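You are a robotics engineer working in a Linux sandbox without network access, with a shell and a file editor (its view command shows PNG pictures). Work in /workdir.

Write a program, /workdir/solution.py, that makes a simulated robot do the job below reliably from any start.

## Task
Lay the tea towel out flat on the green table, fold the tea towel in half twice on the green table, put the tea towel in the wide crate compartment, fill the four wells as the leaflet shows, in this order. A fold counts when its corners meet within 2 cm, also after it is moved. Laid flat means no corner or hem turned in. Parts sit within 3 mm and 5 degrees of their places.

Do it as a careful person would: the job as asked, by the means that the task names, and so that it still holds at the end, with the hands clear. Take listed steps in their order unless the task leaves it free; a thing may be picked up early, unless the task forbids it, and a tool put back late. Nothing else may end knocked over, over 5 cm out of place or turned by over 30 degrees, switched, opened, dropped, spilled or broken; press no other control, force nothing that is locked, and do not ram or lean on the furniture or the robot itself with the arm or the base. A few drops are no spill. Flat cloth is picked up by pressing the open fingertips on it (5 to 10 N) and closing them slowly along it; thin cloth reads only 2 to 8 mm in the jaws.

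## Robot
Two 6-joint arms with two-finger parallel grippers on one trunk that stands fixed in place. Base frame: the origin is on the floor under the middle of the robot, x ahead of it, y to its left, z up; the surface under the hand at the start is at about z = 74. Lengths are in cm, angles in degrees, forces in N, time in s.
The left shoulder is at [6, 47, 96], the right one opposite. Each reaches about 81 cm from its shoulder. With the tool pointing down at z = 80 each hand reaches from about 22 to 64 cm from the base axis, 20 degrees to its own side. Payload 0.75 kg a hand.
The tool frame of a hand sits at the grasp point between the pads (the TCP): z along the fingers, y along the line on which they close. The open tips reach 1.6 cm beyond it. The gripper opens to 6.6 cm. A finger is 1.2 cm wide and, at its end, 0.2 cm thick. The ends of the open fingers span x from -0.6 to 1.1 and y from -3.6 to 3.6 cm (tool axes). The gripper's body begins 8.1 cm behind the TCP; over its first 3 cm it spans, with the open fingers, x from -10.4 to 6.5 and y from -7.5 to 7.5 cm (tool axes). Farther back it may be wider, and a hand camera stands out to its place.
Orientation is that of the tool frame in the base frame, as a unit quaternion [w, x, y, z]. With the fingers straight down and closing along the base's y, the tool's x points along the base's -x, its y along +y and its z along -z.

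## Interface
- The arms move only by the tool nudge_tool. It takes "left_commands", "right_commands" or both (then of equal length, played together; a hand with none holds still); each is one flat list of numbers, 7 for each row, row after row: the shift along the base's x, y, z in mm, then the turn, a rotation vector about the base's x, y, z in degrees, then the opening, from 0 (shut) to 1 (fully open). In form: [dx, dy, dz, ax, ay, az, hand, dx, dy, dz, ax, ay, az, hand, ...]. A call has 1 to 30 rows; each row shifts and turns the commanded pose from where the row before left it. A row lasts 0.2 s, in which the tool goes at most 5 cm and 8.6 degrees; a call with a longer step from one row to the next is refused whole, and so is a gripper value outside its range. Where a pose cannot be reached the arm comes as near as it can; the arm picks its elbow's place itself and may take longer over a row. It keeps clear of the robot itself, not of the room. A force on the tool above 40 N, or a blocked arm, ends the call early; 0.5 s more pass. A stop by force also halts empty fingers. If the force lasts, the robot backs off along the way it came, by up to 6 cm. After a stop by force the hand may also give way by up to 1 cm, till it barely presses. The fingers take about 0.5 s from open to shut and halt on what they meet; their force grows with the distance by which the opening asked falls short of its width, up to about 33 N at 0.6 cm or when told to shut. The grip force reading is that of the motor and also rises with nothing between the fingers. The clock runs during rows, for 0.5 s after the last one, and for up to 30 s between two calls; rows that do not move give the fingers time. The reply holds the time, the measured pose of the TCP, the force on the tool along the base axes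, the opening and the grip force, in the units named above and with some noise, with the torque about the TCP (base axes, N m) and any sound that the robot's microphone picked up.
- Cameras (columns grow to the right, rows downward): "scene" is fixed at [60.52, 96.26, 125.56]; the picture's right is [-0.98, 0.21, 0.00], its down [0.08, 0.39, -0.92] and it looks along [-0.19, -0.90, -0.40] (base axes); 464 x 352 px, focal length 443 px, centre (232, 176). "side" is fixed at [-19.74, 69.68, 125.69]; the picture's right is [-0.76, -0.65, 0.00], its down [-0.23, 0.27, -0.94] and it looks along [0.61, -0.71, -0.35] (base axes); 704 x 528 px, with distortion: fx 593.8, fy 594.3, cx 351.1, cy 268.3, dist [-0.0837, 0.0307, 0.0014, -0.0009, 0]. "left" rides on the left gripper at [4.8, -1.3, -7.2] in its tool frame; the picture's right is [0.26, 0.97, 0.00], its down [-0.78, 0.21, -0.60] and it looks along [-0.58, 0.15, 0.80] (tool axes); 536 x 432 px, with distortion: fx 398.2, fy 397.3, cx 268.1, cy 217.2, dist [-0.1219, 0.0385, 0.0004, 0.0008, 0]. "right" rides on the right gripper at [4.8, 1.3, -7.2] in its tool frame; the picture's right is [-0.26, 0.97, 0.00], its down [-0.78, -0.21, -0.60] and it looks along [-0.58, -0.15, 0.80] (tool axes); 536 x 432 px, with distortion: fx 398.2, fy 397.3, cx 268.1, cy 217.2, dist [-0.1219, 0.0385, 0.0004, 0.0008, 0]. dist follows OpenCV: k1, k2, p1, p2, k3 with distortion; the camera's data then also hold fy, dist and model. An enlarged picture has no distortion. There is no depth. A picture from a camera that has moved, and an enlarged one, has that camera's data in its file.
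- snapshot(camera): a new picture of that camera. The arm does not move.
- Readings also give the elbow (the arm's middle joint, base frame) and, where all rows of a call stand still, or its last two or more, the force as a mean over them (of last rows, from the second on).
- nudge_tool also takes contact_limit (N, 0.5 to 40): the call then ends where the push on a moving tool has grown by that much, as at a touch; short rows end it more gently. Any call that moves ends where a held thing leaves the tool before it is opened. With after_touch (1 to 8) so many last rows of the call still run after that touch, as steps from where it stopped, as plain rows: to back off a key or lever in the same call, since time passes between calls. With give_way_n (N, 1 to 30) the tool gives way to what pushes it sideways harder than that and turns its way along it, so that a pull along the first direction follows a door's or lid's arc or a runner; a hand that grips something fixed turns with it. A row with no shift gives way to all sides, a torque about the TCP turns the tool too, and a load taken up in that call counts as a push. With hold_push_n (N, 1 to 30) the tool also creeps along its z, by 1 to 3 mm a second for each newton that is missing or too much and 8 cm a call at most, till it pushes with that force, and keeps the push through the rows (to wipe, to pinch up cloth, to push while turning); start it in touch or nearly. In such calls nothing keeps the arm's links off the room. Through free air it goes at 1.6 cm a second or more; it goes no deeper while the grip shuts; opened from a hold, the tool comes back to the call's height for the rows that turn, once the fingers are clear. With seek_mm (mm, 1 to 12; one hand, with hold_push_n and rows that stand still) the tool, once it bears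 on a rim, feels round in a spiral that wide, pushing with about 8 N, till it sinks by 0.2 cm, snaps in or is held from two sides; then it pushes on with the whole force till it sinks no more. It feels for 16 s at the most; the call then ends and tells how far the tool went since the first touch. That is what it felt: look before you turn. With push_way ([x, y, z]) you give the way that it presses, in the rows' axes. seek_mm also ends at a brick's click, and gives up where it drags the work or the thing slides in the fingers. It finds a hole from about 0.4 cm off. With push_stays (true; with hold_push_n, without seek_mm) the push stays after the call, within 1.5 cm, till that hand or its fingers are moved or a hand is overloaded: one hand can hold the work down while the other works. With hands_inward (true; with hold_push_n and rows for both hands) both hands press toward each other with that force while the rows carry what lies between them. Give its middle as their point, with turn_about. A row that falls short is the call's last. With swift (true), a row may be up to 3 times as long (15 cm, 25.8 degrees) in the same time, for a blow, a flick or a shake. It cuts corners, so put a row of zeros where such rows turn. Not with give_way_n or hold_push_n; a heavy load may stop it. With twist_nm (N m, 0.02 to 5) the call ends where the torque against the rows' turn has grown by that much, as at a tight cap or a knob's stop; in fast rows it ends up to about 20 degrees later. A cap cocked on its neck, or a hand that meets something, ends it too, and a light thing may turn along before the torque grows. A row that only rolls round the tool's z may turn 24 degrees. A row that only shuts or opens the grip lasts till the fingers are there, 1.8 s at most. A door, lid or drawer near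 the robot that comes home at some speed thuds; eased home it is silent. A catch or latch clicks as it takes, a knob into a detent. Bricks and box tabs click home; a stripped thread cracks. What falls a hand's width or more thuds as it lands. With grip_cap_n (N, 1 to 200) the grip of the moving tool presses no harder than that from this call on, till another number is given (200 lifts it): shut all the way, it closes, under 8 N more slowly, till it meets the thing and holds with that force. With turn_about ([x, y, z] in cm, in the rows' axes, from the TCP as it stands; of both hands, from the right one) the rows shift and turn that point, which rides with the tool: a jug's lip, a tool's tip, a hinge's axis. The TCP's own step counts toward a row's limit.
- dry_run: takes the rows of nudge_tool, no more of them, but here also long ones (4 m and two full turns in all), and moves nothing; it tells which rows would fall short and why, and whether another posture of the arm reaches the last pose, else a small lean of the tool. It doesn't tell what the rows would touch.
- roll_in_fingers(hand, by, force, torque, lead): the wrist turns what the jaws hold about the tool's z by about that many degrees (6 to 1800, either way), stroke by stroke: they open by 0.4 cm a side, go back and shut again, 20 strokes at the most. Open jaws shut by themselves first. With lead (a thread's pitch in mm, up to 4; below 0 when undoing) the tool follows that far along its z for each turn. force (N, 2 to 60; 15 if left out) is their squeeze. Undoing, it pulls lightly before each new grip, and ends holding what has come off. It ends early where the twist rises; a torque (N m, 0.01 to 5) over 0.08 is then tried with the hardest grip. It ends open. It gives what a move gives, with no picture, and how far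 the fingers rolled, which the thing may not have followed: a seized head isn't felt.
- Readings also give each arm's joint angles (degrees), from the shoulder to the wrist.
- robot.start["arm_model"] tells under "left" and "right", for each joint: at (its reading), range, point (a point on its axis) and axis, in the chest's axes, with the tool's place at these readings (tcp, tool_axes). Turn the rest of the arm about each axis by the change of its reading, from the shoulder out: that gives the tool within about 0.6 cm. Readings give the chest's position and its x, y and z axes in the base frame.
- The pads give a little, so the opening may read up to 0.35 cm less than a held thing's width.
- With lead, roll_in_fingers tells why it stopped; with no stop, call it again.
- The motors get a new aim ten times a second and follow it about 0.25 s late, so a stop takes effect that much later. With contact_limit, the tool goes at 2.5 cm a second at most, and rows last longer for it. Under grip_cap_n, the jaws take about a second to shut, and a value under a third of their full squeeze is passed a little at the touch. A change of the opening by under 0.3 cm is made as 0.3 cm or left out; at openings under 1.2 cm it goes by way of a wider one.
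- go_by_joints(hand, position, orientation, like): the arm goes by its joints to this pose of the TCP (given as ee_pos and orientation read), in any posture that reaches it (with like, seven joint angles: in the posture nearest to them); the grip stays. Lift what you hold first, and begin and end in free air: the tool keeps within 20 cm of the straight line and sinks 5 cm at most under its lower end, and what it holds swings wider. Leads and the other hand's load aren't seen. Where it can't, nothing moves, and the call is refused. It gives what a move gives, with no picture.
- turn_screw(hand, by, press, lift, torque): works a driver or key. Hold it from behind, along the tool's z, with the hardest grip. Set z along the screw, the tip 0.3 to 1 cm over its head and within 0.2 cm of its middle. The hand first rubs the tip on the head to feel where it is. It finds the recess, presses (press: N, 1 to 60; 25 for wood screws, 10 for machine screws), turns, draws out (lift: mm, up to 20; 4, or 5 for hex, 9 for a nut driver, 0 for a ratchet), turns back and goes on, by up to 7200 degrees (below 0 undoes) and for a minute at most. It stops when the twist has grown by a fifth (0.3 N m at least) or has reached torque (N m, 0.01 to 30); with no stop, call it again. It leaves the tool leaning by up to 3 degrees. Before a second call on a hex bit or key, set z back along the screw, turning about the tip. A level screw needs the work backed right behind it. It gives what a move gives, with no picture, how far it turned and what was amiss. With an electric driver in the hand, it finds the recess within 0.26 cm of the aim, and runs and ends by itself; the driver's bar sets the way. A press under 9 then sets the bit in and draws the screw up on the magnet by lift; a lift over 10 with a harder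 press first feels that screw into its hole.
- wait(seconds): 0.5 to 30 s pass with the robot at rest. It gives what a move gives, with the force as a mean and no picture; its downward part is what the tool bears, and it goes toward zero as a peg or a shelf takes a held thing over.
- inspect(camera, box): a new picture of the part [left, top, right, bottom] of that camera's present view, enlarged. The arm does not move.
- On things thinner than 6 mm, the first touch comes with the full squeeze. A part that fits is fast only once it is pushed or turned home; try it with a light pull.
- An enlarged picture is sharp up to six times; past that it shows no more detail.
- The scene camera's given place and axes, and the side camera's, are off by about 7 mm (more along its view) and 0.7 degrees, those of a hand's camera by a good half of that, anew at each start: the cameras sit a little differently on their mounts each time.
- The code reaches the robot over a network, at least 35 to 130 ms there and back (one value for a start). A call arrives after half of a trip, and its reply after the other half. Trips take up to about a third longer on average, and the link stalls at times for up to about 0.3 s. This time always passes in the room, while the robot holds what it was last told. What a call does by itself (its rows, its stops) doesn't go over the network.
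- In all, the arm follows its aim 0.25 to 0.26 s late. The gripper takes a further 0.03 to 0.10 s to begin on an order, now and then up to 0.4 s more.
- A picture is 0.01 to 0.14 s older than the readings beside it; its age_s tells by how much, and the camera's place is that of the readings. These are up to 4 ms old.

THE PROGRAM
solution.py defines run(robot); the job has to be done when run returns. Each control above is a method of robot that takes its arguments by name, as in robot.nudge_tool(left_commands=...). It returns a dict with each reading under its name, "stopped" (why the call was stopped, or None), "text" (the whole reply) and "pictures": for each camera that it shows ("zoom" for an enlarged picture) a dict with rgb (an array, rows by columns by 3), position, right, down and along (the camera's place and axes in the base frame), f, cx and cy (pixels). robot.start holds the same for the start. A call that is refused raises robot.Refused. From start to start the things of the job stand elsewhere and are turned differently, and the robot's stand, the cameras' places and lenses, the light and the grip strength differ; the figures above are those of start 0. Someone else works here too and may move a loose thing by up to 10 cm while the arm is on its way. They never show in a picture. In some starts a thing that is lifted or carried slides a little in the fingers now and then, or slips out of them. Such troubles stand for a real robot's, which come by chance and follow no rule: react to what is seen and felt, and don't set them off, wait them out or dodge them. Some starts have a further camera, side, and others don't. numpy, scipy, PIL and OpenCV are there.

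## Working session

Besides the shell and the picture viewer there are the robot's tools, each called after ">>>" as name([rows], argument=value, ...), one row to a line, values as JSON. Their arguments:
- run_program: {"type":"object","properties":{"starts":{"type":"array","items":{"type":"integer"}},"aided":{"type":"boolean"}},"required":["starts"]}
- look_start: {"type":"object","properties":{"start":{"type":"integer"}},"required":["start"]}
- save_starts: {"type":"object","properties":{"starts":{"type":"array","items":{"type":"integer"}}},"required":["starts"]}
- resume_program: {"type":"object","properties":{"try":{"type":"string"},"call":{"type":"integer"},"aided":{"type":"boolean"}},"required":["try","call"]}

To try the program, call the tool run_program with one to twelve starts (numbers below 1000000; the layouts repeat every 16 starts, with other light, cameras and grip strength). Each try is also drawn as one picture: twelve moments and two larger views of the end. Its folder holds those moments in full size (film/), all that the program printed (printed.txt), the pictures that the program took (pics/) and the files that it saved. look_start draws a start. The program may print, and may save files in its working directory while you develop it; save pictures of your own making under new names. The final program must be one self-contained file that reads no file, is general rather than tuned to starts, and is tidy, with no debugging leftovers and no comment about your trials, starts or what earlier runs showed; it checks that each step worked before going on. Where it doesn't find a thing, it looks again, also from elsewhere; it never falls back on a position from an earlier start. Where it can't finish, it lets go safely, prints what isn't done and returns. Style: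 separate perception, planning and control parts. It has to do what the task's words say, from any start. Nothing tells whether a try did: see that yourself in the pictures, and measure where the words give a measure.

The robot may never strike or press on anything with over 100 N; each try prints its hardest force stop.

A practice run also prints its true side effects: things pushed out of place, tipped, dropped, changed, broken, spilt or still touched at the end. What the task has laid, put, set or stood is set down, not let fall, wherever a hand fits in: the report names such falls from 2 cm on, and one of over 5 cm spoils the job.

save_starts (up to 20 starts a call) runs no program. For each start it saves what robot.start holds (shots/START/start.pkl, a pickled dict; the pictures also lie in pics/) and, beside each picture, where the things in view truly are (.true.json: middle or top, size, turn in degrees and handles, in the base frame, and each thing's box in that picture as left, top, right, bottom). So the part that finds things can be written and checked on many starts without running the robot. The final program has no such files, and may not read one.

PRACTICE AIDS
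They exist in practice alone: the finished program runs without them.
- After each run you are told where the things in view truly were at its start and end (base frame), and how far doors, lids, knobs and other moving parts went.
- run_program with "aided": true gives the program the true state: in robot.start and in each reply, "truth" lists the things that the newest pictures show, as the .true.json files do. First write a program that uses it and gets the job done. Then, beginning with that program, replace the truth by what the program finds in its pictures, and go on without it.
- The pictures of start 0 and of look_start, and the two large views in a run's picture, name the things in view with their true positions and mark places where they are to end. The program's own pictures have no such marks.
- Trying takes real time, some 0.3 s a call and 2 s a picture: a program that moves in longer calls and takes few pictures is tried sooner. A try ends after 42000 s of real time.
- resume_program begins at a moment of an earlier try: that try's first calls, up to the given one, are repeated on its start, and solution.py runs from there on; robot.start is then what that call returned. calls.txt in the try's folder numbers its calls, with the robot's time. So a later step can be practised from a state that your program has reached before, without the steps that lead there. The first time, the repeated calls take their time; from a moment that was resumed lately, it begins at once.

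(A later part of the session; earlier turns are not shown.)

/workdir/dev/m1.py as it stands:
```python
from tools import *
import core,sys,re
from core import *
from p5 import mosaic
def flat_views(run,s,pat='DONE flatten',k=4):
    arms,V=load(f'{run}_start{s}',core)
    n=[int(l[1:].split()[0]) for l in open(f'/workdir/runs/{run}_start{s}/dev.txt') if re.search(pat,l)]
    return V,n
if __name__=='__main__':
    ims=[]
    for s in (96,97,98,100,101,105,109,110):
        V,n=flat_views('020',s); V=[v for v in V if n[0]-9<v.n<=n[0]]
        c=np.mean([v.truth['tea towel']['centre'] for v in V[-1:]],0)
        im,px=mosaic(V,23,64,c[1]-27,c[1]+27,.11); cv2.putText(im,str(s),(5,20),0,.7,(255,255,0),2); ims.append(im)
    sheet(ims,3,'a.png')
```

```bash
cd /workdir/dev; cat world.py; cat wall.sh; cat wlog.py; sed -n 163,172p ../src/f_plan.py
```

```text
"""drawn stand-in of the room for dry checks of the whole program"""
import sys,pickle,numpy as np,importlib.util,cv2,time,traceback
from tools import start,truth,Rot,sheet
spec=importlib.util.spec_from_file_location('sol','/workdir/solution.py'); sol=importlib.util.module_from_spec(spec); spec.loader.exec_module(sol)
S=sol; Pose=S.Pose
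N=('candle tin','wax melt bar','blue matchbox','small oil bottle')
COL=dict(table=(140,170,135),cloth=(220,220,220),red=(200,90,90),wood=(200,164,105),gold=(200,172,63),lilac=(177,160,210),blue=(55,100,165),amber=(105,55,25),floor=(82,82,82))
HEAPS=pickle.load(open('/workdir/dev/heaps.pkl','rb'))
def rect(L,W):
    m=np.zeros((600,600),np.uint8); x,y=np.meshgrid(*[np.arange(-30,30,.1)]*2,indexing='ij')
    m[(abs(x)<W/2)&(abs(y)<L/2)]=1; m[(m>0)&((abs(abs(x)-W/2+1.5)<.5)|(abs(abs(x)-W/2+3.5)<.5))]=2; return m
class World:
    Refused=RuntimeError
    def __init__(s,n,seed=0):
        s.rng=np.random.default_rng(seed+n); n%=16; s.n=n; T=truth(n); s.start=dict(start(n)); s.r=dict(s.start); s.g=S.Rig(s); s.aim=dict(s.g.aim); s.t=0; s.calls=0; s.pics=0
        s.c=np.array(T['green table']['top'][:2]); s.crate=S.CRATE.resting(s.c-[12.95,30],0)
        lf=T.get('leaflet'); s.leaf=S.LEAFLET.resting(lf['centre'][:2],lf['yaw']+90) if lf else S.LEAFLET.resting(s.crate.p[:2]+[30,2],0)
        s.items={it:it.resting(T[k]['centre'][:2],T[k]['yaw']) for it,k in zip(S.ITEMS,N)}
        like=n if n in HEAPS else min(HEAPS,key=lambda k:S.norm(HEAPS[k][0]-T['tea towel']['centre'][:2]))
        s.cloth=[np.array(T['tea towel']['centre'][:2]),0.,HEAPS[like][1]]; s.held={}; s.ims=[]; s.least={}; s.where={}; s.mounts={}; s.stage='start'; s.slip=0
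        for h in S.HANDS:
            v=S.View(s.start['pictures'][h],s.g.arms[h],s.g.read_joints(h),6.6); s.mounts[h]=v
            s.mounts[h].dirs=v.local_rays(np.dstack(np.meshgrid(np.arange(536),np.arange(432))).reshape(-1,2)).astype(np.float32)
    def near(s,k,v):
        if v<.5 and v<s.least.get((s.stage,k),9): s.where[k]=[f.name for f in traceback.extract_stack()[:-2] if f.name!='g'][-6:-1]+[S.tip_of(s.tool(h)).round(0).tolist() for h in S.HANDS]
        s.least[s.stage,k]=min(s.least.get((s.stage,k),9),v)
    def q(s,h): return np.array(s.r[h+'_joint angles'])[S.Arm.JOINTS]
    def tool(s,h): return s.g.arms[h].forward(s.q(h))
    def nudge_tool(s,**kw):
        r=s.r=dict(s.r,stopped=None,text='',pictures={}); r.pop('arm_model',0); s.calls+=1
        R={h:np.reshape(kw[h+'_commands'],(-1,7)) for h in S.HANDS if h+'_commands' in kw}; n=len(next(iter(R.values()))); assert 1<=n<=30 and all(len(x)==n for x in R.values())
        for i in range(n):
          if r['stopped']: break
          for h in R:
            row=R[h][i]; a=s.g.arms[h]
            assert S.norm(row[:3])<=50 and S.norm(row[3:6])<=8.6 and 0<=row[6]<=1,row
            s.aim[h]=Pose(s.aim[h].p+row[:3]/10,S.turn_matrix(row[3:6])@s.aim[h].R); q=a.inverse(s.aim[h],-12)
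            assert q is not None,(h,s.aim[h])
            if ((q<a.low-.5)|(q>a.high+.5)).any(): print('  limit',s.stage,h,q)
            F=a.sag(q)-a.rest_error(q,1); q=np.clip(s.q(h),q+a.sag(q)-F,q+a.sag(q)+F); r[h+'_joint angles']=list(np.insert(q,2,0))
            P=a.forward(q); w=row[6]*6.6; r[h+'_opening']=max(.7 if s.stage=='pack' else .2,w)
            if h in s.held:
                it,rel,wd=s.held[h]; s.items[it]=S.moved_by(P,rel); r[h+'_opening']=max(w,wd-.15)
                slip=s.slip and 75.5<s.items[it].p[2]-it.size[2]/2 and s.rng.random()<s.slip and s.calls-s.gripped<3
                if w>wd or slip:
                    p=s.items[it]; inwell=S.norm((S.seated_in(it,s.crate)[0].p-p.p)[:2])<.3 and not slip; z=74+it.size[2]/2+.5*inwell
                    up=p.R[2,2]; del s.held[h]
                    if abs(up)>.9: s.items[it]=Pose(S.at_height(p.p,z),S.rot(2,S.heading(p.R[:,0])))
                    else: s.items[it]=it.resting(p.p[:2],S.heading(p.R[:,2])+90,S.rot(0,90))
                    if not slip and (abs(p.p[2]-s.items[it].p[2])>.5 or .1<abs(up)<.99 or up<-.9 and it.round): print('  released',it.name,'from %.1f up %.2f'%(p.p[2]-s.items[it].p[2],up))
                    if slip:
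                        r[h+'_opening']=.01; r['stopped']='left the tool'; s.gripped=-9
                        if s.rng.random()<.8: s.items[it]=it.resting(p.p[:2]+s.rng.normal(0,2,2),s.rng.uniform(0,360),S.rot(0,90))
            elif w<.1 and 'grip_cap_n' in kw:
                for it,p in s.items.items():
                    loc=(p.p+it.points@p.R.T-P.p)@P.R
                    if loc[:,0].min()<.25<loc[:,0].max() and abs(loc[:,1]).max()<3.6 and loc[:,2].min()<1.4<loc[:,2].max()+1:
                        s.held[h]=(it,Pose(P.R.T@(p.p-P.p),P.R.T@p.R),np.ptp(loc[:,1])); r[h+'_opening']=np.ptp(loc[:,1])-.15; s.gripped=s.calls
          B={h:S.arm_balls(s.g.arms[h],s.q(h),r[h+'_opening']) for h in S.HANDS}; near=s.near
          near('hands',S.gap_between(*B.values()))
          for h in R:
            near('stand',S.gap_to_blocks(B[h],[S.STAND])); near('leaf',S.gap_to_blocks(B[h],[S.block_of(S.LEAFLET,s.leaf)]))
            near('body-table',(B[h][0][8:,2]-B[h][1][8:]).min()-74 if S.tip_of(s.tool(h))[1]<s.c[1]+57 else 9)
            near('body-crate',S.gap_to_blocks((B[h][0][8:],B[h][1][8:]),[S.block_of(S.CRATE,s.crate)]))
            for it,p in s.items.items():
                if it.name not in s.stage and s.stage!='clear': near(it.name,S.gap_to_blocks(B[h],[S.block_of(it,p)]))
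        s.t+=n*.2+.6; r['t']=s.t; return r
    def snapshot(s,camera):
        s.pics+=1; v=s.mounts[camera]; v.q=s.q(camera); v.cached=(None,None); cam=v.camera; d=v.dirs@cam.R.T.astype(np.float32)
        k=np.where(d[:,2]<-.01,(74.05-cam.p[2])/np.minimum(d[:,2],-.01),1e4); xy=cam.p[:2]+d[:,:2]*k[:,None]
        im=np.where((abs(xy-s.c)<[34,59]).all(1)[:,None],COL['table'],COL['floor']).astype(np.uint8)
        if s.cloth:
            ij=np.clip(np.round(((xy-s.cloth[0])@S.rot(2,s.cloth[1])[:2,:2]+30)/.1),0,599).astype(int); m=s.cloth[2][ij[:,0],ij[:,1]]
            cl=lambda im:(im.__setitem__(m==1,COL['cloth']),im.__setitem__(m==2,COL['red']))
            cl(im)
        im=im.reshape(432,536,3)
        def paint(pts,col):
            if ((pts-cam.p)@cam.R[:,2]).min()>1: cv2.fillConvexPoly(im,cv2.convexHull(np.round(v.project(pts)*16).astype(np.int32)),col,shift=4)
        dense=lambda P:np.vstack([a+(b-a)*t for a in P for b in P for t in (.25,.5)]+[P])
        paint(dense(s.leaf.p+S.LEAFLET.points@s.leaf.R.T),COL['cloth']); paint(dense(s.crate.p+S.CRATE.points@s.crate.R.T),COL['wood'])
        for it in S.ITEMS: paint(s.crate.p+S.well_rim(it)[:,:3]@s.crate.R.T,(120,98,63))
        if s.cloth and s.stage in('pack','wells') and S.norm(s.cloth[0]-s.crate.p[:2])<9: cl(im.reshape(-1,3))
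        for it,p in sorted(s.items.items(),key=lambda x:-S.norm(x[1].p-cam.p)):
            for part in it.parts:
                P=p.p+part@p.R.T
                if 74.3<p.p[2]-it.size[2]/2<77 and S.norm((p.p-s.crate.p)[:2])<16: P[:,2]=np.maximum(P[:,2],77.6)
                paint(P,COL[it.colour])
        im=np.clip(im+s.rng.normal(0,1.5,im.shape),0,255).astype(np.uint8); s.ims.append(im)
        return dict(pictures={camera:dict(s.start['pictures'][camera],rgb=im,position=cam.p,right=cam.R[:,0],down=cam.R[:,1],along=cam.R[:,2])})
W=None
def hook(cls,name,before=None,after=None):
    f=getattr(cls,name)
    def g(self,*a,**k):
        t=W.t
        if before: before(self,*a)
        r=f(self,*a,**k)
        if after: after(self,r,*a)
        return r
    setattr(cls,name,g)
S.calibrate_by_features=lambda arms,m:1.; S.Matches=lambda v:None
def stage(n): return lambda self,*a:(setattr(W,'stage',n if isinstance(n,str) else n(*a)),W.times.append((W.stage,round(W.t))))
def lie(xy,a,L,Wd): W.cloth=[np.array(xy)+W.rng.normal(0,.5,2),a+W.rng.normal(0,2),rect(L,Wd)]
def skid(self,r,hand,poses,*a):
    p,q=S.tip_of(poses[0])[:2],S.tip_of(poses[-1])[:2]; d=S.wrap(S.heading(poses[-1].R[:,1])-S.heading(poses[0].R[:,1]))
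    if a[0]==1.5:
        it=min(W.items,key=lambda k:S.norm(W.items[k].p[:2]-p)); W.items[it]=Pose(W.items[it].p+S.at_height(q-p,0.),W.items[it].R); print('  dragged',it.name); return
    W.cloth[0]=q+S.rot(2,d)[:2,:2]@(W.cloth[0]-p); W.cloth[1]+=d
hook(S.Rig,'skid',after=skid)
T_=S.TowelWork
hook(S.ItemWork,'clear_table',stage('clear')); hook(T_,'flatten',stage('flatten')); hook(T_,'fold_lengthwise',stage('fold1')); hook(T_,'fold_across',stage('fold2')); hook(T_,'pack',stage('pack')); hook(S.ItemWork,'fill_well',stage(lambda it:'well '+it.name))
hook(T_,'trail',after=lambda self,r,*a:lie(self.scene.layout.hanging+[0,13],0,26,29))
def let_go(self,r,pinches,*a):
    L=W.lay; tips=[S.tip_of(W.tool(h))[:2] for h in pinches]
    if W.stage=='fold1': lie(np.mean(tips,0)-[7.5,0],0,45.2,15.9)
    if W.stage=='pack': W.cloth=[(W.crate.p+W.crate.R@S.at_height(S.COMPARTMENT,0.))[:2],90,rect(22.6,15.9)]
hook(S.Rig,'unpinch',after=lambda self,r,*a:lie([42+W.lay.shift,W.lay.towel_y],0,45.2,31.2)); hook(S.Rig,'let_go',after=let_go); hook(S.Scene,'survey',after=lambda self,r,*a:setattr(W,'lay',self.layout))
def overhang(self,r,strip,length,edge):
    tip=S.tip_of(W.tool('left')); W.end=strip.ends['right']+strip.leftward*(np.clip(8-strip.ends['right'][1],0,15)+2); W.cloth=[W.end+strip.leftward*15,S.heading(strip.leftward)-90,rect(30,15.9)]; W.way=strip.leftward
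hook(T_,'take_overhang',after=overhang)
hook(T_,'see_packet',before=lambda self,hand,spot:lie(W.end+W.way*11.3,S.heading(W.way)-90,22.6,15.9) if hand=='left' else None)
def fail(self,*a): Exception.__init__(self,*a); 'lost or caught' in a[0] or print('  Failure t=%.0f'%W.t,*a,[f.name for f in traceback.extract_stack()[-7:-1] if f.name!='g'])
S.Failure.__init__=fail
if 'towel' in sys.argv:
    S.ItemWork.fill_well=lambda *a:None
    hook(T_,'take_long_hem',before=lambda self,hem,P:print('  pinch',[(h[0],k.spot.round(),round(k.yaw),k.pitch,round(k.goal)) for h,k in P.items()]))
    hook(T_,'pull_nearer',before=lambda self,t,p:print('  pull',p))
if 'trace' in sys.argv:
    hook(S.ItemWork,'transfer',before=lambda self,hand,it,grip,goal,*a:print('  t%.0f'%W.t,hand[0],it.name[:5],self.scene.places[it].p.round(),'up %.0f'%self.scene.places[it].R[2,2],'axis %.0f'%S.heading(self.scene.places[it].R[:,2]),'->',goal.p.round(),'up %.0f'%goal.R[2,2],'yaw %.0f'%S.heading(goal.R[:,0]),'w %.1f'%grip.width))
if __name__=='__main__':
    np.set_printoptions(precision=2)
    for n in map(int,[a for a in sys.argv[1:] if a.isdigit()]):
        W=World(n); W.times=[]; W.slip=.15*('slip' in sys.argv); t0=time.process_time(); print('== start',n)
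        try: S.run(W)
        except Exception: print(traceback.format_exc()[-900:])
        print('  t %.0f cpu %.0f calls %d pics %d'%(W.t,time.process_time()-t0,W.calls,W.pics),[t for _,t in W.times],{k:round(float(v),1) for k,v in W.least.items() if v<.8})
        print('  wells',[round(float(S.norm(p.p-S.seated_in(it,W.crate)[0].p)),2) for it,p in W.items.items()])
        for k,v in W.where.items(): print('  near',k,v)
        sheet(W.ims[20:68],8,'w.png',.4)
#!/bin/bash
export OMP_NUM_THREADS=1 OPENBLAS_NUM_THREADS=1; cd /workdir/dev
python3 world.py 0 1 2 3 4 5 6 7 "$@" > /tmp/a.txt 2>&1 &  python3 world.py 8 9 10 11 12 13 14 15 "$@" > /tmp/b.txt 2>&1; wait; cat /tmp/a.txt /tmp/b.txt | sed 's/Not done.*//' | cut -c1-260
import os,sys; from world import *
import world
os.makedirs('/tmp/start99',exist_ok=True); os.chdir('/tmp/start99')
W=world.W=World(3); W.times=[]; f=W.snapshot; W.snapshot=lambda camera: f(camera) if camera in S.HANDS else dict(pictures={},truth=list(truth(3).values()))
S.Failure.__init__=S.fail; S.run(W); print(W.t); os.system('tail -5 dev.txt | cut -c1-200; wc -l dev.txt')


# ---- sharing out the table

class Layout:
    """Where on the table the work is done."""

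    def __init__(self, near_edge, left_edge, crate):
        self.near_edge, self.left_edge = near_edge, left_edge
        self.shift = max(0.0, near_edge - 23.5)
```

```bash
cd /workdir/dev; cat tools.py | head -60; cat k2.py; cat k4.py; cat n1.py; cat k3.py; ls ../runs | tail -14
```

```text
import pickle,json,glob,numpy as np,cv2
from PIL import Image
from scipy.spatial.transform import Rotation as Rot
def truth(s):
    seen={}
    for f in sorted(glob.glob(f'/workdir/shots/{s%16}/pics/*.true.json')):
        for t in json.load(open(f))['things']: seen[t['name']]=t
    return seen
def start(s): return pickle.load(open(f'/workdir/shots/{s}/start.pkl','rb'))
def camR(p): return np.array([p['right'],p['down'],p['along']]).T
def proj(p,X,R=None,c=None):
    R=camR(p) if R is None else R; c=p['position'] if c is None else c
    Y=(np.asarray(X,float)-c)@R; x=Y[...,0]/Y[...,2]; y=Y[...,1]/Y[...,2]
    k1,k2,p1,p2,k3=p.get('dist',[0]*5); r2=x*x+y*y; k=1+k1*r2+k2*r2*r2
    return np.stack([p['f']*(x*k+2*p1*x*y+p2*(r2+2*x*x))+p['cx'],p.get('fy',p['f'])*(y*k+p1*(r2+2*y*y)+2*p2*x*y)+p['cy']],-1)
def shape(t):
    a,b,h=np.array(t['size'])/2; n=t['name']
    th=np.linspace(0,2*np.pi,48)
    if n=='candle tin': P=[(a*np.cos(u),a*np.sin(u),z) for u in th for z in(-h,h)]
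    elif 'bottle' in n: P=[(r*np.cos(u),r*np.sin(u),z) for u in th for r,z in((a,-h),(a,1.0),(1.0,h))]
    else: P=[(x,y,z) for x in(-a,a) for y in(-b,b) for z in(-h,h)]
    return Rot.from_euler('z',t['yaw'],degrees=True).apply(P)+t['centre']
def sheet(ims,cols,out,scale=1):
    ims=[np.asarray(Image.open(i).convert('RGB')) if isinstance(i,str) else i for i in ims]
    ims=[np.dstack([i]*3) if i.ndim==2 else i for i in ims]
    if scale!=1: ims=[cv2.resize(i,None,fx=scale,fy=scale,interpolation=cv2.INTER_AREA if scale<1 else cv2.INTER_CUBIC) for i in ims]
    h=max(i.shape[0] for i in ims); w=max(i.shape[1] for i in ims)
    W=np.zeros((h*((len(ims)+cols-1)//cols),w*cols,3),np.uint8)
    for k,i in enumerate(ims): W[(k//cols)*h:(k//cols)*h+i.shape[0],(k%cols)*w:(k%cols)*w+i.shape[1]]=i
    Image.fromarray(W).save('/workdir/view/'+out)
np.set_printoptions(precision=2,suppress=True,linewidth=220)
def load(run,core,cal=None):
    """views of a run, with the call number and the truth of the moment"""
    import os
    L=pickle.load(open(f'/workdir/runs/{run}/log.pkl','rb')); st=L[0][2]
    s=int(run.split('start')[1].split('_')[0])
    if 'arm_model' not in st: st=start(s%16)
    arms={h:core.Arm(h,st) for h in core.HANDS}
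    f=f'/workdir/runs/{run}/cal.pkl'
    if not os.path.exists(f): f=f'/workdir/runs/005_start{s}/cal.pkl'
    for h,e in (cal or pickle.load(open(f,'rb'))).items(): arms[h].errors=e
    out=[]; last=L[0][2]; T={}
    for i,(n,kw,r) in enumerate(L):
        if 'left_ee_pos' in r: last=r
        T=dict(T,**{t['name']:t for t in r.get('truth',[])})
        if n=='snapshot' and kw['camera'] in core.HANDS:
            h=kw['camera']; v=core.View(r['pictures'][h],arms[h],np.array(last[h+'_joint angles'])[core.Arm.JOINTS],last[h+'_opening']); v.n=i; v.truth=T; out.append(v)
    return arms,out
def rect(v,z,x0,x1,y0,y1,res=.2):
    X,Y=np.meshgrid(np.arange(x1,x0,-res),np.arange(y1,y0,-res),indexing='ij')
    u=v.project(np.dstack([X,Y,np.full_like(X,z)])).astype(np.float32)
    return cv2.remap(v.rgb,u[...,0],u[...,1],cv2.INTER_LINEAR)
import sys,re,ast,numpy as np
run=sys.argv[1]
for s in sys.argv[2:]:
    L=open(f'/workdir/runs/{run}_start{s}/dev.txt').read().splitlines(); pin=None; kind='heap'; ops=[]
    for i,l in enumerate(L):
        if 'UNFOLD' in l: kind='unfold'
        m=re.search(r'\] pinched open (\S+) top (\S+) (\[\[.*\]\])',l)
        if m: pin=np.array(ast.literal_eval(m.group(3)))
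        m=re.search(r'\] held [lr] tip \[(.*?)\].* op (\S+)',l)
        if m: ops=(ops+[(np.array(m.group(1).split(),float),float(m.group(2)))])[-2:]
        m=re.search(r'\] held open (\S+) top (\S+) (\[\[.*\]\])',l)
        if m: H=np.array(ast.literal_eval(m.group(3))); n=int(l[1:].split()[0])
        m=re.search(r'\] ironed open (\S+) top (\S+) (\[\[.*\]\])',l)
        if m and len(ops)==2 and ops[0][0][1]>ops[1][0][1]+20:
            C=np.array(ast.literal_eval(m.group(3))); d=lambda a,b:np.linalg.norm(C[a]-C[b])
            ks=[np.argmin(np.linalg.norm(H-t,axis=1)) for t,_ in ops]
            print(s,n,kind,'near' if ops[0][0][0]<43 else 'far ',ks,'op',[o for _,o in ops],'corner-tip',*[np.round((H[k]-t),1) for k,(t,_) in zip(ks,ops)],'open',m.group(1),'W L%.1f R%.1f'%(d(2,3),d(0,1)),'top',m.group(2)); kind='again'; ops=[]
import sys,re,ast,numpy as np
np.set_printoptions(precision=1,suppress=True,linewidth=200)
run=sys.argv[1]
for s in sys.argv[2:]:
    L=open(f'/workdir/runs/{run}_start{s}/dev.txt').read().splitlines(); on=False
    for l in L:
        m=re.search(r'\] (\S+) open (\S+) top (\S+) (\[\[.*\]\])',l)
        if m: C=np.array(ast.literal_eval(m.group(4)))
        if 'CYCLE' in l: on=True; flat=C; cyc=l.split('] ')[1]; got={}; n=l[1:].split()[0]; tries=0
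        if on and '] level' in l: tries+=1
        if on and m: got[m.group(1)]=C
        if on and 'MISMATCH' in l:
            on=False; near=np.argsort(flat[:,0])[:2]; out=[]
            for side in (1,-1):
                a=near[np.argmax(flat[near,1]*side)]; b={0:1,1:0,2:3,3:2}[a]; H=got['hung']; E=got['is']; P=got['pinched']
                out.append('drawn %.1f %.1f hung dz %4.1f end %s'%(P[a,0]-flat[a,0],flat[b,0]-P[b,0],H[a,2]-H[b,2],(E[a]-E[b])[:2]))
            print(s,n,cyc.replace('CYCLE ','').replace('width','w').replace('inset','i'),'t',tries,'|',' | '.join(out))
"""n1.py RUN starts: mosaics of every laid towel (after each lay_out)"""
from m1 import *
ims=[]; run=sys.argv[1]; cols=0; rows=[]
for s in sys.argv[2:]:
    arms,V=load(f'{run}_start{s}',core); row=[]; on=laid=False
    for l in open(f'/workdir/runs/{run}_start{s}/dev.txt'):
        if 'STAGE' in l: on='flatten' in l
        if on and re.search(r'\] (ironed|opened) ',l): laid=int(l[1:].split()[0])
        if on and laid and ' seen ' in l:
            n=int(l[1:].split()[0]); W=[v for v in V if laid<v.n<=n]; c=W[-1].truth['tea towel']['centre']
            im,px=mosaic(W,22,65,c[1]-27,c[1]+27,.17); cv2.putText(im,f'{s}',(5,20),0,.7,(255,255,0),2); row.append(im); laid=False
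    ims+=row
sheet(ims,5,'a.png')
"""k3.py RUN start n0 n1 [start n0 n1..]: fixed camera pictures (cropped on the towel) and hand pictures in a call range"""
from tools import *
import sys
run=sys.argv[1]; A=sys.argv[3:]; cams=sys.argv[2].split(','); ims=[]
for s,a,b in zip(A[::3],A[1::3],A[2::3]):
    L=pickle.load(open(f'/workdir/runs/{run}_start{s}/log.pkl','rb'))
    for i in range(int(a),int(b)+1):
        n,kw,r=L[i]
        if n=='snapshot' and kw['camera'] in cams:
            p=r['pictures'][kw['camera']]; im=np.array(p['rgb'])
            if kw['camera'] in('scene','side'):
                T=[t for t in r['truth'] if t['name']=='tea towel'][0]; u=proj(p,T['centre']); w=p['f']*36/np.linalg.norm(np.array(T['centre'])-p['position'])
                M=np.array([[200/w,0,200-u[0]*200/w],[0,200/w,150-u[1]*200/w]]); im=cv2.warpAffine(im,M,(400,322),flags=cv2.INTER_CUBIC)
            else: im=cv2.resize(im,(400,322),interpolation=cv2.INTER_AREA)
            cv2.putText(im,f'{s} {i} {kw["camera"]}',(5,20),0,.6,(255,255,0),2); ims.append(im)
sheet(ims,4,'a.png'); print(len(ims))
025_start141
025_start142
026_start144
026_start145
026_start146
026_start147
026_start148
026_start149
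026_start150
026_start151
026_start153
026_start154
026_start157
026_start158
```

```bash
cd /workdir/dev; S="144 145 146 147 148 149 150 151 153 154 157 158"; python3 k2.py 026 $S | cut -c1-170; python3 k4.py 026 $S; cat m1.py | head -30
```

```text
144 117 heap near [np.int64(2), np.int64(1)] op [0.2, 0.22] corner-tip [-0.8  0.9 -2.6] [-1.9 -1.6 -2.8] open 0.97 W L31.1 R31.1 top 74.8
144 181 unfold near [np.int64(2), np.int64(1)] op [0.24, 0.24] corner-tip [-0.1  2.6 -2.9] [ 1.  -1.5 -2.8] open 0.87 W L28.5 R22.3 top 75.6
144 217 again far  [np.int64(3), np.int64(0)] op [0.24, 0.24] corner-tip [ 1.2  2.7 -1.7] [ 1.3 -2.1 -1.5] open 1.0 W L31.3 R31.1 top 74.6
144 276 unfold near [np.int64(2), np.int64(1)] op [0.24, 0.24] corner-tip [ 0.4  2.7 -2.9] [ 1.2 -1.6 -2.8] open 0.91 W L27.0 R28.4 top 75.5
144 314 again far  [np.int64(3), np.int64(0)] op [0.24, 0.2] corner-tip [ 1.2  2.5 -1.8] [ 2.1 -1.7 -1.3] open 1.0 W L31.2 R31.1 top 74.6
144 427 again far  [np.int64(0), np.int64(0)] op [0.26, 0.92] corner-tip [ -7.3 -22.1  -0.8] [ 8.8 -1.1 -1.4] open 0.23 W L2.2 R8.1 top 78.1
145 131 heap near [np.int64(2), np.int64(1)] op [0.2, 0.24] corner-tip [-0.1  1.7 -1.5] [-0.2 -1.5 -1.6] open 1.0 W L31.1 R31.4 top 74.8
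145 199 unfold near [np.int64(2), np.int64(0)] op [0.34, 0.22] corner-tip [-1.3  3.4  1.4] [-0.1 -1.1 -0.2] open 0.47 W L4.3 R5.7 top 75.7
145 236 again near [np.int64(2), np.int64(1)] op [0.18, 0.22] corner-tip [0.1 3.5 1. ] [-1.4 -1.9 -1.3] open 0.98 W L30.7 R30.5 top 75.5
145 300 unfold near [np.int64(2), np.int64(1)] op [0.2, 0.18] corner-tip [-0.3  1.5  2.1] [-0.1 -0.5 -3. ] open 0.93 W L31.7 R22.0 top 76.8
145 337 again near [np.int64(2), np.int64(1)] op [0.22, 0.18] corner-tip [-0.3  3.2 -0.8] [ 2.3 -0.6 -2.8] open 0.82 W L27.7 R18.8 top 76.6
145 377 again far  [np.int64(3), np.int64(0)] op [0.2, 0.22] corner-tip [ 1.6  3.2 -1.6] [ 1.8 -1.6 -0.4] open 0.99 W L31.1 R30.1 top 75.0
145 451 unfold near [np.int64(2), np.int64(1)] op [0.22, 0.18] corner-tip [-1.9  2.   0. ] [-0.  -0.4  2.6] open 0.97 W L24.7 R31.2 top 75.8
145 488 again near [np.int64(2), np.int64(1)] op [0.2, 0.22] corner-tip [-1.5  3.  -0. ] [-1.2 -1.6 -1.2] open 0.98 W L28.6 R31.2 top 76.5
145 525 again near [np.int64(2), np.int64(1)] op [0.22, 0.22] corner-tip [-1.4  2.7 -1.1] [-0.7 -1.7 -1.6] open 1.0 W L30.7 R31.2 top 75.2
145 639 again far  [np.int64(1), np.int64(0)] op [0.2, 0.28] corner-tip [  4.3 -25.3  -0.6] [12.8 -4.8 -1.6] open 0.26 W L2.2 R4.4 top 78.3
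146 120 heap near [np.int64(2), np.int64(1)] op [0.24, 0.22] corner-tip [-0.6  0.5 -2.1] [-1.2  3.7 -3. ] open 0.81 W L30.8 R20.6 top 77.2
146 155 again far  [np.int64(3), np.int64(0)] op [0.22, 0.22] corner-tip [ 1.4  2.4 -1.6] [ 1.2 -2.3 -1.3] open 0.98 W L31.1 R29.5 top 77.0
146 217 unfold near [np.int64(2), np.int64(1)] op [0.22, 0.22] corner-tip [ 0.1  2.3 -2.9] [-0.9 -1.2 -3.1] open 0.89 W L22.3 R28.5 top 75.6
146 251 again far  [np.int64(3), np.int64(0)] op [0.21, 0.22] corner-tip [ 0.7  2.7 -1.9] [ 1.2 -1.9 -1.3] open 0.98 W L31.3 R31.4 top 75.7
146 320 unfold near [np.int64(2), np.int64(1)] op [0.22, 0.19] corner-tip [ 0.7  2.3 -3. ] [ 0.2 -0.9  1.2] open 0.85 W L22.3 R29.8 top 75.7
146 355 again far  [np.int64(3), np.int64(0)] op [0.21, 0.22] corner-tip [ 0.8  2.8 -1.6] [ 1.4 -1.9 -1.3] open 1.0 W L31.5 R31.0 top 74.7
146 463 again far  [np.int64(1), np.int64(0)] op [0.19, 0.77] corner-tip [-1.1 -2.1 -1. ] [ 8.8  9.5 -1.3] open 0.29 W L14.8 R9.9 top 80.4
147 119 heap near [np.int64(2), np.int64(1)] op [0.18, 0.24] corner-tip [-0.8  0.8 -2.5] [-2.1  1.6 -3.4] open 0.71 W L26.1 R21.7 top 77.0
147 208 unfold near [np.int64(2), np.int64(1)] op [0.21, 0.24] corner-tip [-0.9  2.  -0.5] [-0.8 -1.4 -1.6] open 0.97 W L29.2 R31.6 top 75.4
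147 242 again near [np.int64(2), np.int64(1)] op [0.21, 0.24] corner-tip [-0.6  2.2 -1. ] [-1.5 -2.1  0.2] open 1.0 W L30.9 R31.5 top 74.9
147 301 unfold near [np.int64(2), np.int64(1)] op [0.24, 0.33] corner-tip [-0.8  2.  -1. ] [-2.  -1.3 -2.4] open 0.57 W L29.1 R2.2 top 76.3
147 335 again near [np.int64(2), np.int64(1)] op [0.24, 0.21] corner-tip [-0.6  2.2 -1.2] [-0.9 -2.5 -1.6] open 0.99 W L31.2 R31.0 top 75.3
147 393 unfold near [np.int64(2), np.int64(1)] op [0.24, 0.18] corner-tip [-0.1  1.8 -2.4] [-1.8 -0.6 -1.9] open 0.88 W L25.8 R25.8 top 76.4
147 435 again near [np.int64(2), np.int64(1)] op [0.9, 0.21] corner-tip [0.8 1.4 1.2] [-2.   1.1 -1.9] open 0.86 W L24.3 R27.1 top 75.9
147 476 again near [np.int64(2), np.int64(1)] op [0.18, 0.18] corner-tip [ 3.5  2.3 -1.9] [-2.5  1.8 -2.1] open 0.78 W L18.9 R24.2 top 76.0
149 114 heap near [np.int64(2), np.int64(1)] op [0.22, 0.22] corner-tip [-1.2  2.6 -3.1] [-3.5  3.2 -2.9] open 0.81 W L25.5 R27.0 top 75.6
149 150 again far  [np.int64(3), np.int64(0)] op [0.2, 0.24] corner-tip [-0.   2.7 -1.6] [ 0.8 -1.8 -1.4] open 0.99 W L30.7 R31.1 top 75.5
149 186 again near [np.int64(2), np.int64(1)] op [0.22, 0.2] corner-tip [-2.6  2.1 -2.7] [-2.3 -1.1 -2.7] open 0.85 W L27.3 R27.5 top 75.7
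149 222 again near [np.int64(2), np.int64(1)] op [0.2, 0.22] corner-tip [-1.2  1.5 -3.4] [-1.6  2.3 -2.9] open 0.75 W L20.0 R23.3 top 77.0
149 256 again far  [np.int64(3), np.int64(0)] op [0.22, 0.22] corner-tip [ 0.4  2.7 -1.7] [-2.6 -1.6 -2.9] open 0.89 W L29.9 R20.7 top 76.8
149 292 again near [np.int64(2), np.int64(1)] op [0.2, 0.22] corner-tip [-2.9  2.1 -2.1] [-3.7  0.7 -1.1] open 0.86 W L25.4 R27.4 top 75.5
150 102 heap far  [np.int64(0), np.int64(2)] op [0.34, 0.27] corner-tip [-0.2  3.3 -3. ] [ 1.3 -2.2 -1.3] open 0.51 W L30.4 R16.2 top 77.1
150 137 again far  [np.int64(0), np.int64(2)] op [0.22, 0.21] corner-tip [-1.1  4.6  1.6] [-0.1 -1.5  1.7] open 0.48 W L28.3 R20.8 top 77.0
150 171 again near [np.int64(0), np.int64(3)] op [0.23, 0.22] corner-tip [-1.2  3.  -1.6] [-1.6 -0.9 -1.9] open 0.79 W L31.2 R9.0 top 76.5
150 209 again near [np.int64(0), np.int64(3)] op [0.16, 0.21] corner-tip [-0.3  1.8  0.8] [-2.5 -1.7 -1.7] open 0.99 W L30.4 R31.0 top 75.6
150 273 unfold near [np.int64(0), np.int64(3)] op [0.2, 0.2] corner-tip [-0.4  2.3 -1.8] [-3.1 -0.1  0.1] open 0.88 W L31.2 R22.6 top 75.8
150 309 again far  [np.int64(1), np.int64(2)] op [0.18, 0.2] corner-tip [ 2.3  0.7 -1.3] [ 1.6 -1.6 -1.3] open 0.97 W L30.9 R29.3 top 75.3
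150 374 unfold near [np.int64(0), np.int64(2)] op [0.87, 0.27] corner-tip [-0.6  0.9 -0.2] [-0.  -2.3 -1.8] open 0.51 W L6.2 R23.7 top 77.1
150 410 again near [np.int64(0), np.int64(2)] op [0.23, 0.26] corner-tip [-0.7  2.6 -1.7] [ 1.1 -3.1 -0.1] open 0.59 W L7.9 R28.7 top 77.5
151 135 heap near [np.int64(2), np.int64(1)] op [0.19, 0.22] corner-tip [ 0.   2.1 -1.9] [-0.9 -2.  -1.4] open 0.98 W L28.2 R31.3 top 75.3
151 169 again far  [np.int64(3), np.int64(0)] op [0.21, 0.22] corner-tip [ 2.9  1.7 -0.8] [ 0.9 -2.6 -1.3] open 0.84 W L23.8 R29.2 top 76.5
151 206 again near [np.int64(2), np.int64(1)] op [0.19, 0.19] corner-tip [-0.7  2.4 -0.9] [-0.9 -2.8 -1.2] open 0.99 W L31.1 R30.9 top 74.9
151 271 unfold near [np.int64(2), np.int64(1)] op [0.22, 0.14] corner-tip [0.1 1.7 0. ] [-0.1  1.   0.4] open 0.97 W L31.2 R28.9 top 75.0
151 334 unfold near [np.int64(2), np.int64(1)] op [0.18, 0.22] corner-tip [0.1 1.6 1.2] [-0.3  0.6 -2.2] open 0.93 W L31.2 R24.9 top 76.1
151 372 again far  [np.int64(3), np.int64(0)] op [0.22, 0.22] corner-tip [ 2.5  1.7 -1.5] [ 1.3 -2.4 -0.4] open 0.97 W L29.6 R27.2 top 75.7
151 408 again far  [np.int64(3), np.int64(0)] op [0.22, 0.22] corner-tip [ 2.3  1.8 -2.2] [ 1.6 -2.3  1. ] open 0.98 W L31.2 R27.2 top 75.7
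151 451 again far  [np.int64(3), np.int64(0)] op [0.22, 0.22] corner-tip [ 1.2  1.6 -2.9] [ 1.3 -2.5 -0.4] open 0.92 W L31.2 R27.2 top 76.8
153 128 heap near [np.int64(2), np.int64(1)] op [0.2, 0.22] corner-tip [-0.9  0.6 -2.9] [-0.7 -1.7 -1.6] open 0.98 W L28.2 R31.5 top 75.5
153 163 again far  [np.int64(3), np.int64(0)] op [0.22, 0.22] corner-tip [ 0.3  2.6 -1.5] [ 0.5 -2.5 -1.3] open 1.0 W L31.1 R31.2 top 74.8
153 232 unfold near [np.int64(2), np.int64(1)] op [0.26, 0.2] corner-tip [-0.8  2.1 -1.4] [-0.3 -1.1 -1.9] open 0.51 W L6.6 R18.2 top 78.5
153 272 again near [np.int64(2), np.int64(1)] op [0.2, 0.22] corner-tip [ 0.4  2.5 -2.1] [-0.6 -2.2 -1.6] open 0.92 W L24.4 R31.5 top 75.7
153 308 again far  [np.int64(3), np.int64(0)] op [0.22, 0.22] corner-tip [ 0.8  2.5 -1.4] [ 1.2 -1.9 -1.3] open 1.0 W L31.3 R31.5 top 74.6
153 370 unfold near [np.int64(2), np.int64(1)] op [0.24, 0.22] corner-tip [-0.4  2.1  0.4] [-1.8  0.7 -1.7] open 0.95 W L31.4 R24.9 top 76.0
153 407 again near [np.int64(2), np.int64(1)] op [0.2, 0.22] corner-tip [-1.7  1.9 -1.7] [-2.  -2.1 -1.1] open 1.0 W L31.5 R31.4 top 74.5
153 517 again far  [np.int64(1), np.int64(3)] op [0.26, 0.81] corner-tip [-4.5 -1.9 -0.8] [12.6 -2.3 -1.3] open 0.27 W L14.8 R9.7 top 81.0
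154 118 heap near [np.int64(2), np.int64(1)] op [0.22, 0.19] corner-tip [ 0.  -0.3 -2.5] [-1.5 -2.9 -3.4] open 0.96 W L27.1 R31.3 top 76.0
154 155 again near [np.int64(2), np.int64(1)] op [0.22, 0.22] corner-tip [ 0.   2.3 -2.8] [-2.3 -2.7 -2. ] open 0.86 W L25.3 R28.4 top 76.6
154 192 again near [np.int64(2), np.int64(1)] op [0.26, 0.26] corner-tip [ 1.8  1.8 -2.7] [-0.4 -2.4 -2.9] open 0.86 W L23.3 R30.6 top 76.2
154 227 again far  [np.int64(3), np.int64(0)] op [0.22, 0.22] corner-tip [ 2.2 -0.4 -2.3] [ 1.7 -2.2 -1.4] open 0.94 W L30.8 R31.3 top 75.6
154 263 again near [np.int64(2), np.int64(1)] op [0.26, 0.26] corner-tip [-0.3  1.7 -1.8] [-0.7 -2.8 -1.5] open 0.98 W L31.5 R30.2 top 75.1
154 325 unfold near [np.int64(2), np.int64(1)] op [0.26, 0.26] corner-tip [ 0.2  1.6 -1.7] [-0.2 -1.  -2.9] open 0.91 W L31.3 R23.2 top 76.1
154 362 again far  [np.int64(3), np.int64(0)] op [0.26, 0.22] corner-tip [ 1.3  1.7 -1.1] [ 1.  -2.9 -1.6] open 0.99 W L31.5 R29.2 top 75.5
157 134 heap near [np.int64(2), np.int64(1)] op [0.27, 0.36] corner-tip [-2.6  1.3  0.1] [-0.1 -0.2 -2. ] open 0.74 W L26.8 R20.3 top 77.6
157 173 again far  [np.int64(3), np.int64(0)] op [0.21, 0.22] corner-tip [ 0.8  2.4 -1.4] [ 1.2 -2.2 -0.7] open 0.96 W L30.7 R27.7 top 76.0
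157 211 again far  [np.int64(3), np.int64(0)] op [0.21, 0.24] corner-tip [ 1.   2.5 -1.5] [ 1.1 -2.2 -0.5] open 0.94 W L31.0 R25.5 top 75.9
157 248 again far  [np.int64(3), np.int64(0)] op [0.22, 0.25] corner-tip [ 1.2  2.2 -1.4] [ 1.2 -2.2 -0.7] open 0.95 W L30.6 R27.2 top 75.8
157 285 again far  [np.int64(3), np.int64(0)] op [0.22, 0.24] corner-tip [ 0.9  2.5 -1.5] [ 0.7 -2.3 -2.9] open 0.91 W L30.9 R29.0 top 76.0
157 322 again near [np.int64(2), np.int64(1)] op [0.22, 0.2] corner-tip [-0.6  2.1  0.9] [-2.5 -0.8  0.9] open 0.82 W L27.9 R24.5 top 76.3
158 130 heap near [np.int64(2), np.int64(1)] op [0.24, 0.24] corner-tip [ 0.7 -0.5 -3. ] [ 0.1  4.3 -3.1] open 0.9 W L23.9 R28.4 top 76.4
158 170 again far  [np.int64(3), np.int64(0)] op [0.27, 0.24] corner-tip [ 2.3  2.3 -1.9] [ 0.9 -1.9 -1.7] open 0.86 W L29.1 R25.4 top 76.1
158 205 again near [np.int64(2), np.int64(1)] op [0.22, 0.24] corner-tip [-0.6  2.9 -1.6] [-1.4 -1.9 -1.4] open 0.99 W L31.0 R31.6 top 75.0
158 271 unfold near [np.int64(2), np.int64(1)] op [0.27, 0.3] corner-tip [-0.5  1.8 -0.2] [-1.  -0.8 -1.2] open 0.59 W L29.0 R2.5 top 76.6
158 306 again near [np.int64(2), np.int64(1)] op [0.22, 0.49] corner-tip [-1.1  2.8 -1.2] [-1.8 -1.8 -0.7] open 0.56 W L30.6 R5.0 top 76.3
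158 344 again near [np.int64(2), np.int64(1)] op [0.24, 0.43] corner-tip [-1.4  2.9 -1.3] [-1.4 -0.7 -1.7] open 0.57 W L30.8 R4.1 top 76.4
158 379 again near [np.int64(2), np.int64(0)] op [0.24, 0.49] corner-tip [0.9 3.2 0.3] [-0.8 -2.5 -0.5] open 0.56 W L27.8 R4.9 top 76.5
144 141 0 w 3.4 i 1.4 far 0 t 1 | drawn 1.5 2.1 hung dz -0.1 end [-0.8  0.3] | drawn 1.4 2.5 hung dz -0.1 end [-0.2  0.9]
144 239 1 w 4.2 i 2.6 far 0 t 1 | drawn 1.4 2.4 hung dz  0.1 end [-0.4  0.1] | drawn 1.8 2.4 hung dz  0.2 end [-0.3  0.8]
144 337 2 w 5.2 i 1.4 far 1 t 1 | drawn 1.1 2.5 hung dz  0.4 end [-0.3  0.3] | drawn 1.3 2.6 hung dz  0.2 end [-0.8  0.4]
145 153 0 w 4.2 i 2.6 far 0 t 1 | drawn 2.9 1.7 hung dz  4.5 end [3.9 1.3] | drawn 1.4 2.8 hung dz -0.4 end [-1.3  1.3]
145 260 1 w 5.2 i 1.4 far 1 t 1 | drawn 2.3 1.1 hung dz  3.3 end [3.1 1.6] | drawn 1.2 2.3 hung dz -1.1 end [-1.3  1.6]
145 401 2 w 3.4 i 2.6 far 1 t 2 | drawn 1.7 2.6 hung dz -0.3 end [-0.8 -0.7] | drawn 2.8 0.5 hung dz  3.1 end [ 3.  -0.1]
145 549 3 w 4.2 i 1.4 far 0 t 1 | drawn 3.1 1.5 hung dz  1.5 end [0.6 0.9] | drawn 1.5 3.1 hung dz  1.2 end [1.1 1. ]
146 176 0 w 5.2 i 1.4 far 1 t 1 | drawn 1.9 2.0 hung dz  0.4 end [-0.3  0.2] | drawn 1.6 1.5 hung dz  0.5 end [0.7 1.7]
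146 272 1 w 3.4 i 2.6 far 1 t 2 | drawn 2.3 2.4 hung dz  0.5 end [-4.7  0.9] | drawn 3.2 1.1 hung dz  1.7 end [ 2.6 -0.2]
146 375 2 w 4.2 i 1.4 far 0 t 1 | drawn 2.0 2.3 hung dz  0.2 end [-0.5  0. ] | drawn 2.1 3.6 hung dz  1.6 end [0.6 0.5]
147 170 0 w 3.4 i 2.6 far 1 t 1 | drawn 1.3 1.8 hung dz -0.2 end [-0.9 -0.1] | drawn 1.3 2.1 hung dz  1.0 end [1.  1.3]
147 263 1 w 4.2 i 1.4 far 0 t 1 | drawn 3.1 1.4 hung dz  2.0 end [1.1 1.1] | drawn 1.5 2.6 hung dz  0.0 end [-0.5  1. ]
147 357 2 w 5.2 i 2.6 far 0 t 1 | drawn 1.5 2.8 hung dz  0.0 end [-3.8  2.6] | drawn 1.5 2.5 hung dz -0.6 end [-1.5  0.1]
150 235 0 w 3.4 i 1.4 far 1 t 1 | drawn 1.0 3.0 hung dz -0.8 end [-2.   2.2] | drawn 1.1 2.4 hung dz  0.2 end [-0.7  0.3]
150 333 1 w 4.2 i 2.6 far 1 t 1 | drawn 3.0 2.6 hung dz  2.2 end [1.7 2.1] | drawn 1.7 2.4 hung dz -0.2 end [-1.2  0.9]
151 230 0 w 4.2 i 2.6 far 1 t 1 | drawn 3.4 1.7 hung dz  2.9 end [2.6 1. ] | drawn 2.4 1.8 hung dz  2.3 end [1.5 1.2]
151 293 1 w 5.2 i 1.4 far 0 t 1 | drawn 2.1 1.6 hung dz  3.3 end [3.2 1.6] | drawn 1.3 2.4 hung dz  0.8 end [0.1 2.1]
153 186 0 w 3.4 i 2.6 far 0 t 2 | drawn 1.9 2.7 hung dz  0.8 end [-1.8 -0.9] | drawn 2.9 0.1 hung dz  2.8 end [ 1.8 -0.7]
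153 331 1 w 4.2 i 1.4 far 1 t 1 | drawn 3.0 1.2 hung dz  3.6 end [3.  1.1] | drawn 1.1 3.2 hung dz  0.0 end [-0.4  1.2]
153 430 2 w 5.2 i 2.6 far 1 t 1 | drawn 2.0 2.6 hung dz -0.1 end [-1.2  0.2] | drawn 0.8 3.3 hung dz -0.1 end [-1.   0.1]
154 285 0 w 4.2 i 1.4 far 1 t 1 | drawn 4.0 1.5 hung dz  1.5 end [1.5 1.1] | drawn 1.2 2.2 hung dz -0.1 end [-0.4  1.2]
158 230 0 w 5.2 i 1.4 far 1 t 1 | drawn 3.2 1.1 hung dz  3.0 end [2.9 1.2] | drawn 2.1 2.8 hung dz  1.5 end [1.3 1.3]
from tools import *
import core,sys,re
from core import *
from p5 import mosaic
def flat_views(run,s,pat='DONE flatten',k=4):
    arms,V=load(f'{run}_start{s}',core)
    n=[int(l[1:].split()[0]) for l in open(f'/workdir/runs/{run}_start{s}/dev.txt') if re.search(pat,l)]
    return V,n
if __name__=='__main__':
    ims=[]
    for s in (96,97,98,100,101,105,109,110):
        V,n=flat_views('020',s); V=[v for v in V if n[0]-9<v.n<=n[0]]
        c=np.mean([v.truth['tea towel']['centre'] for v in V[-1:]],0)
        im,px=mosaic(V,23,64,c[1]-27,c[1]+27,.11); cv2.putText(im,str(s),(5,20),0,.7,(255,255,0),2); ims.append(im)
    sheet(ims,3,'a.png')
```

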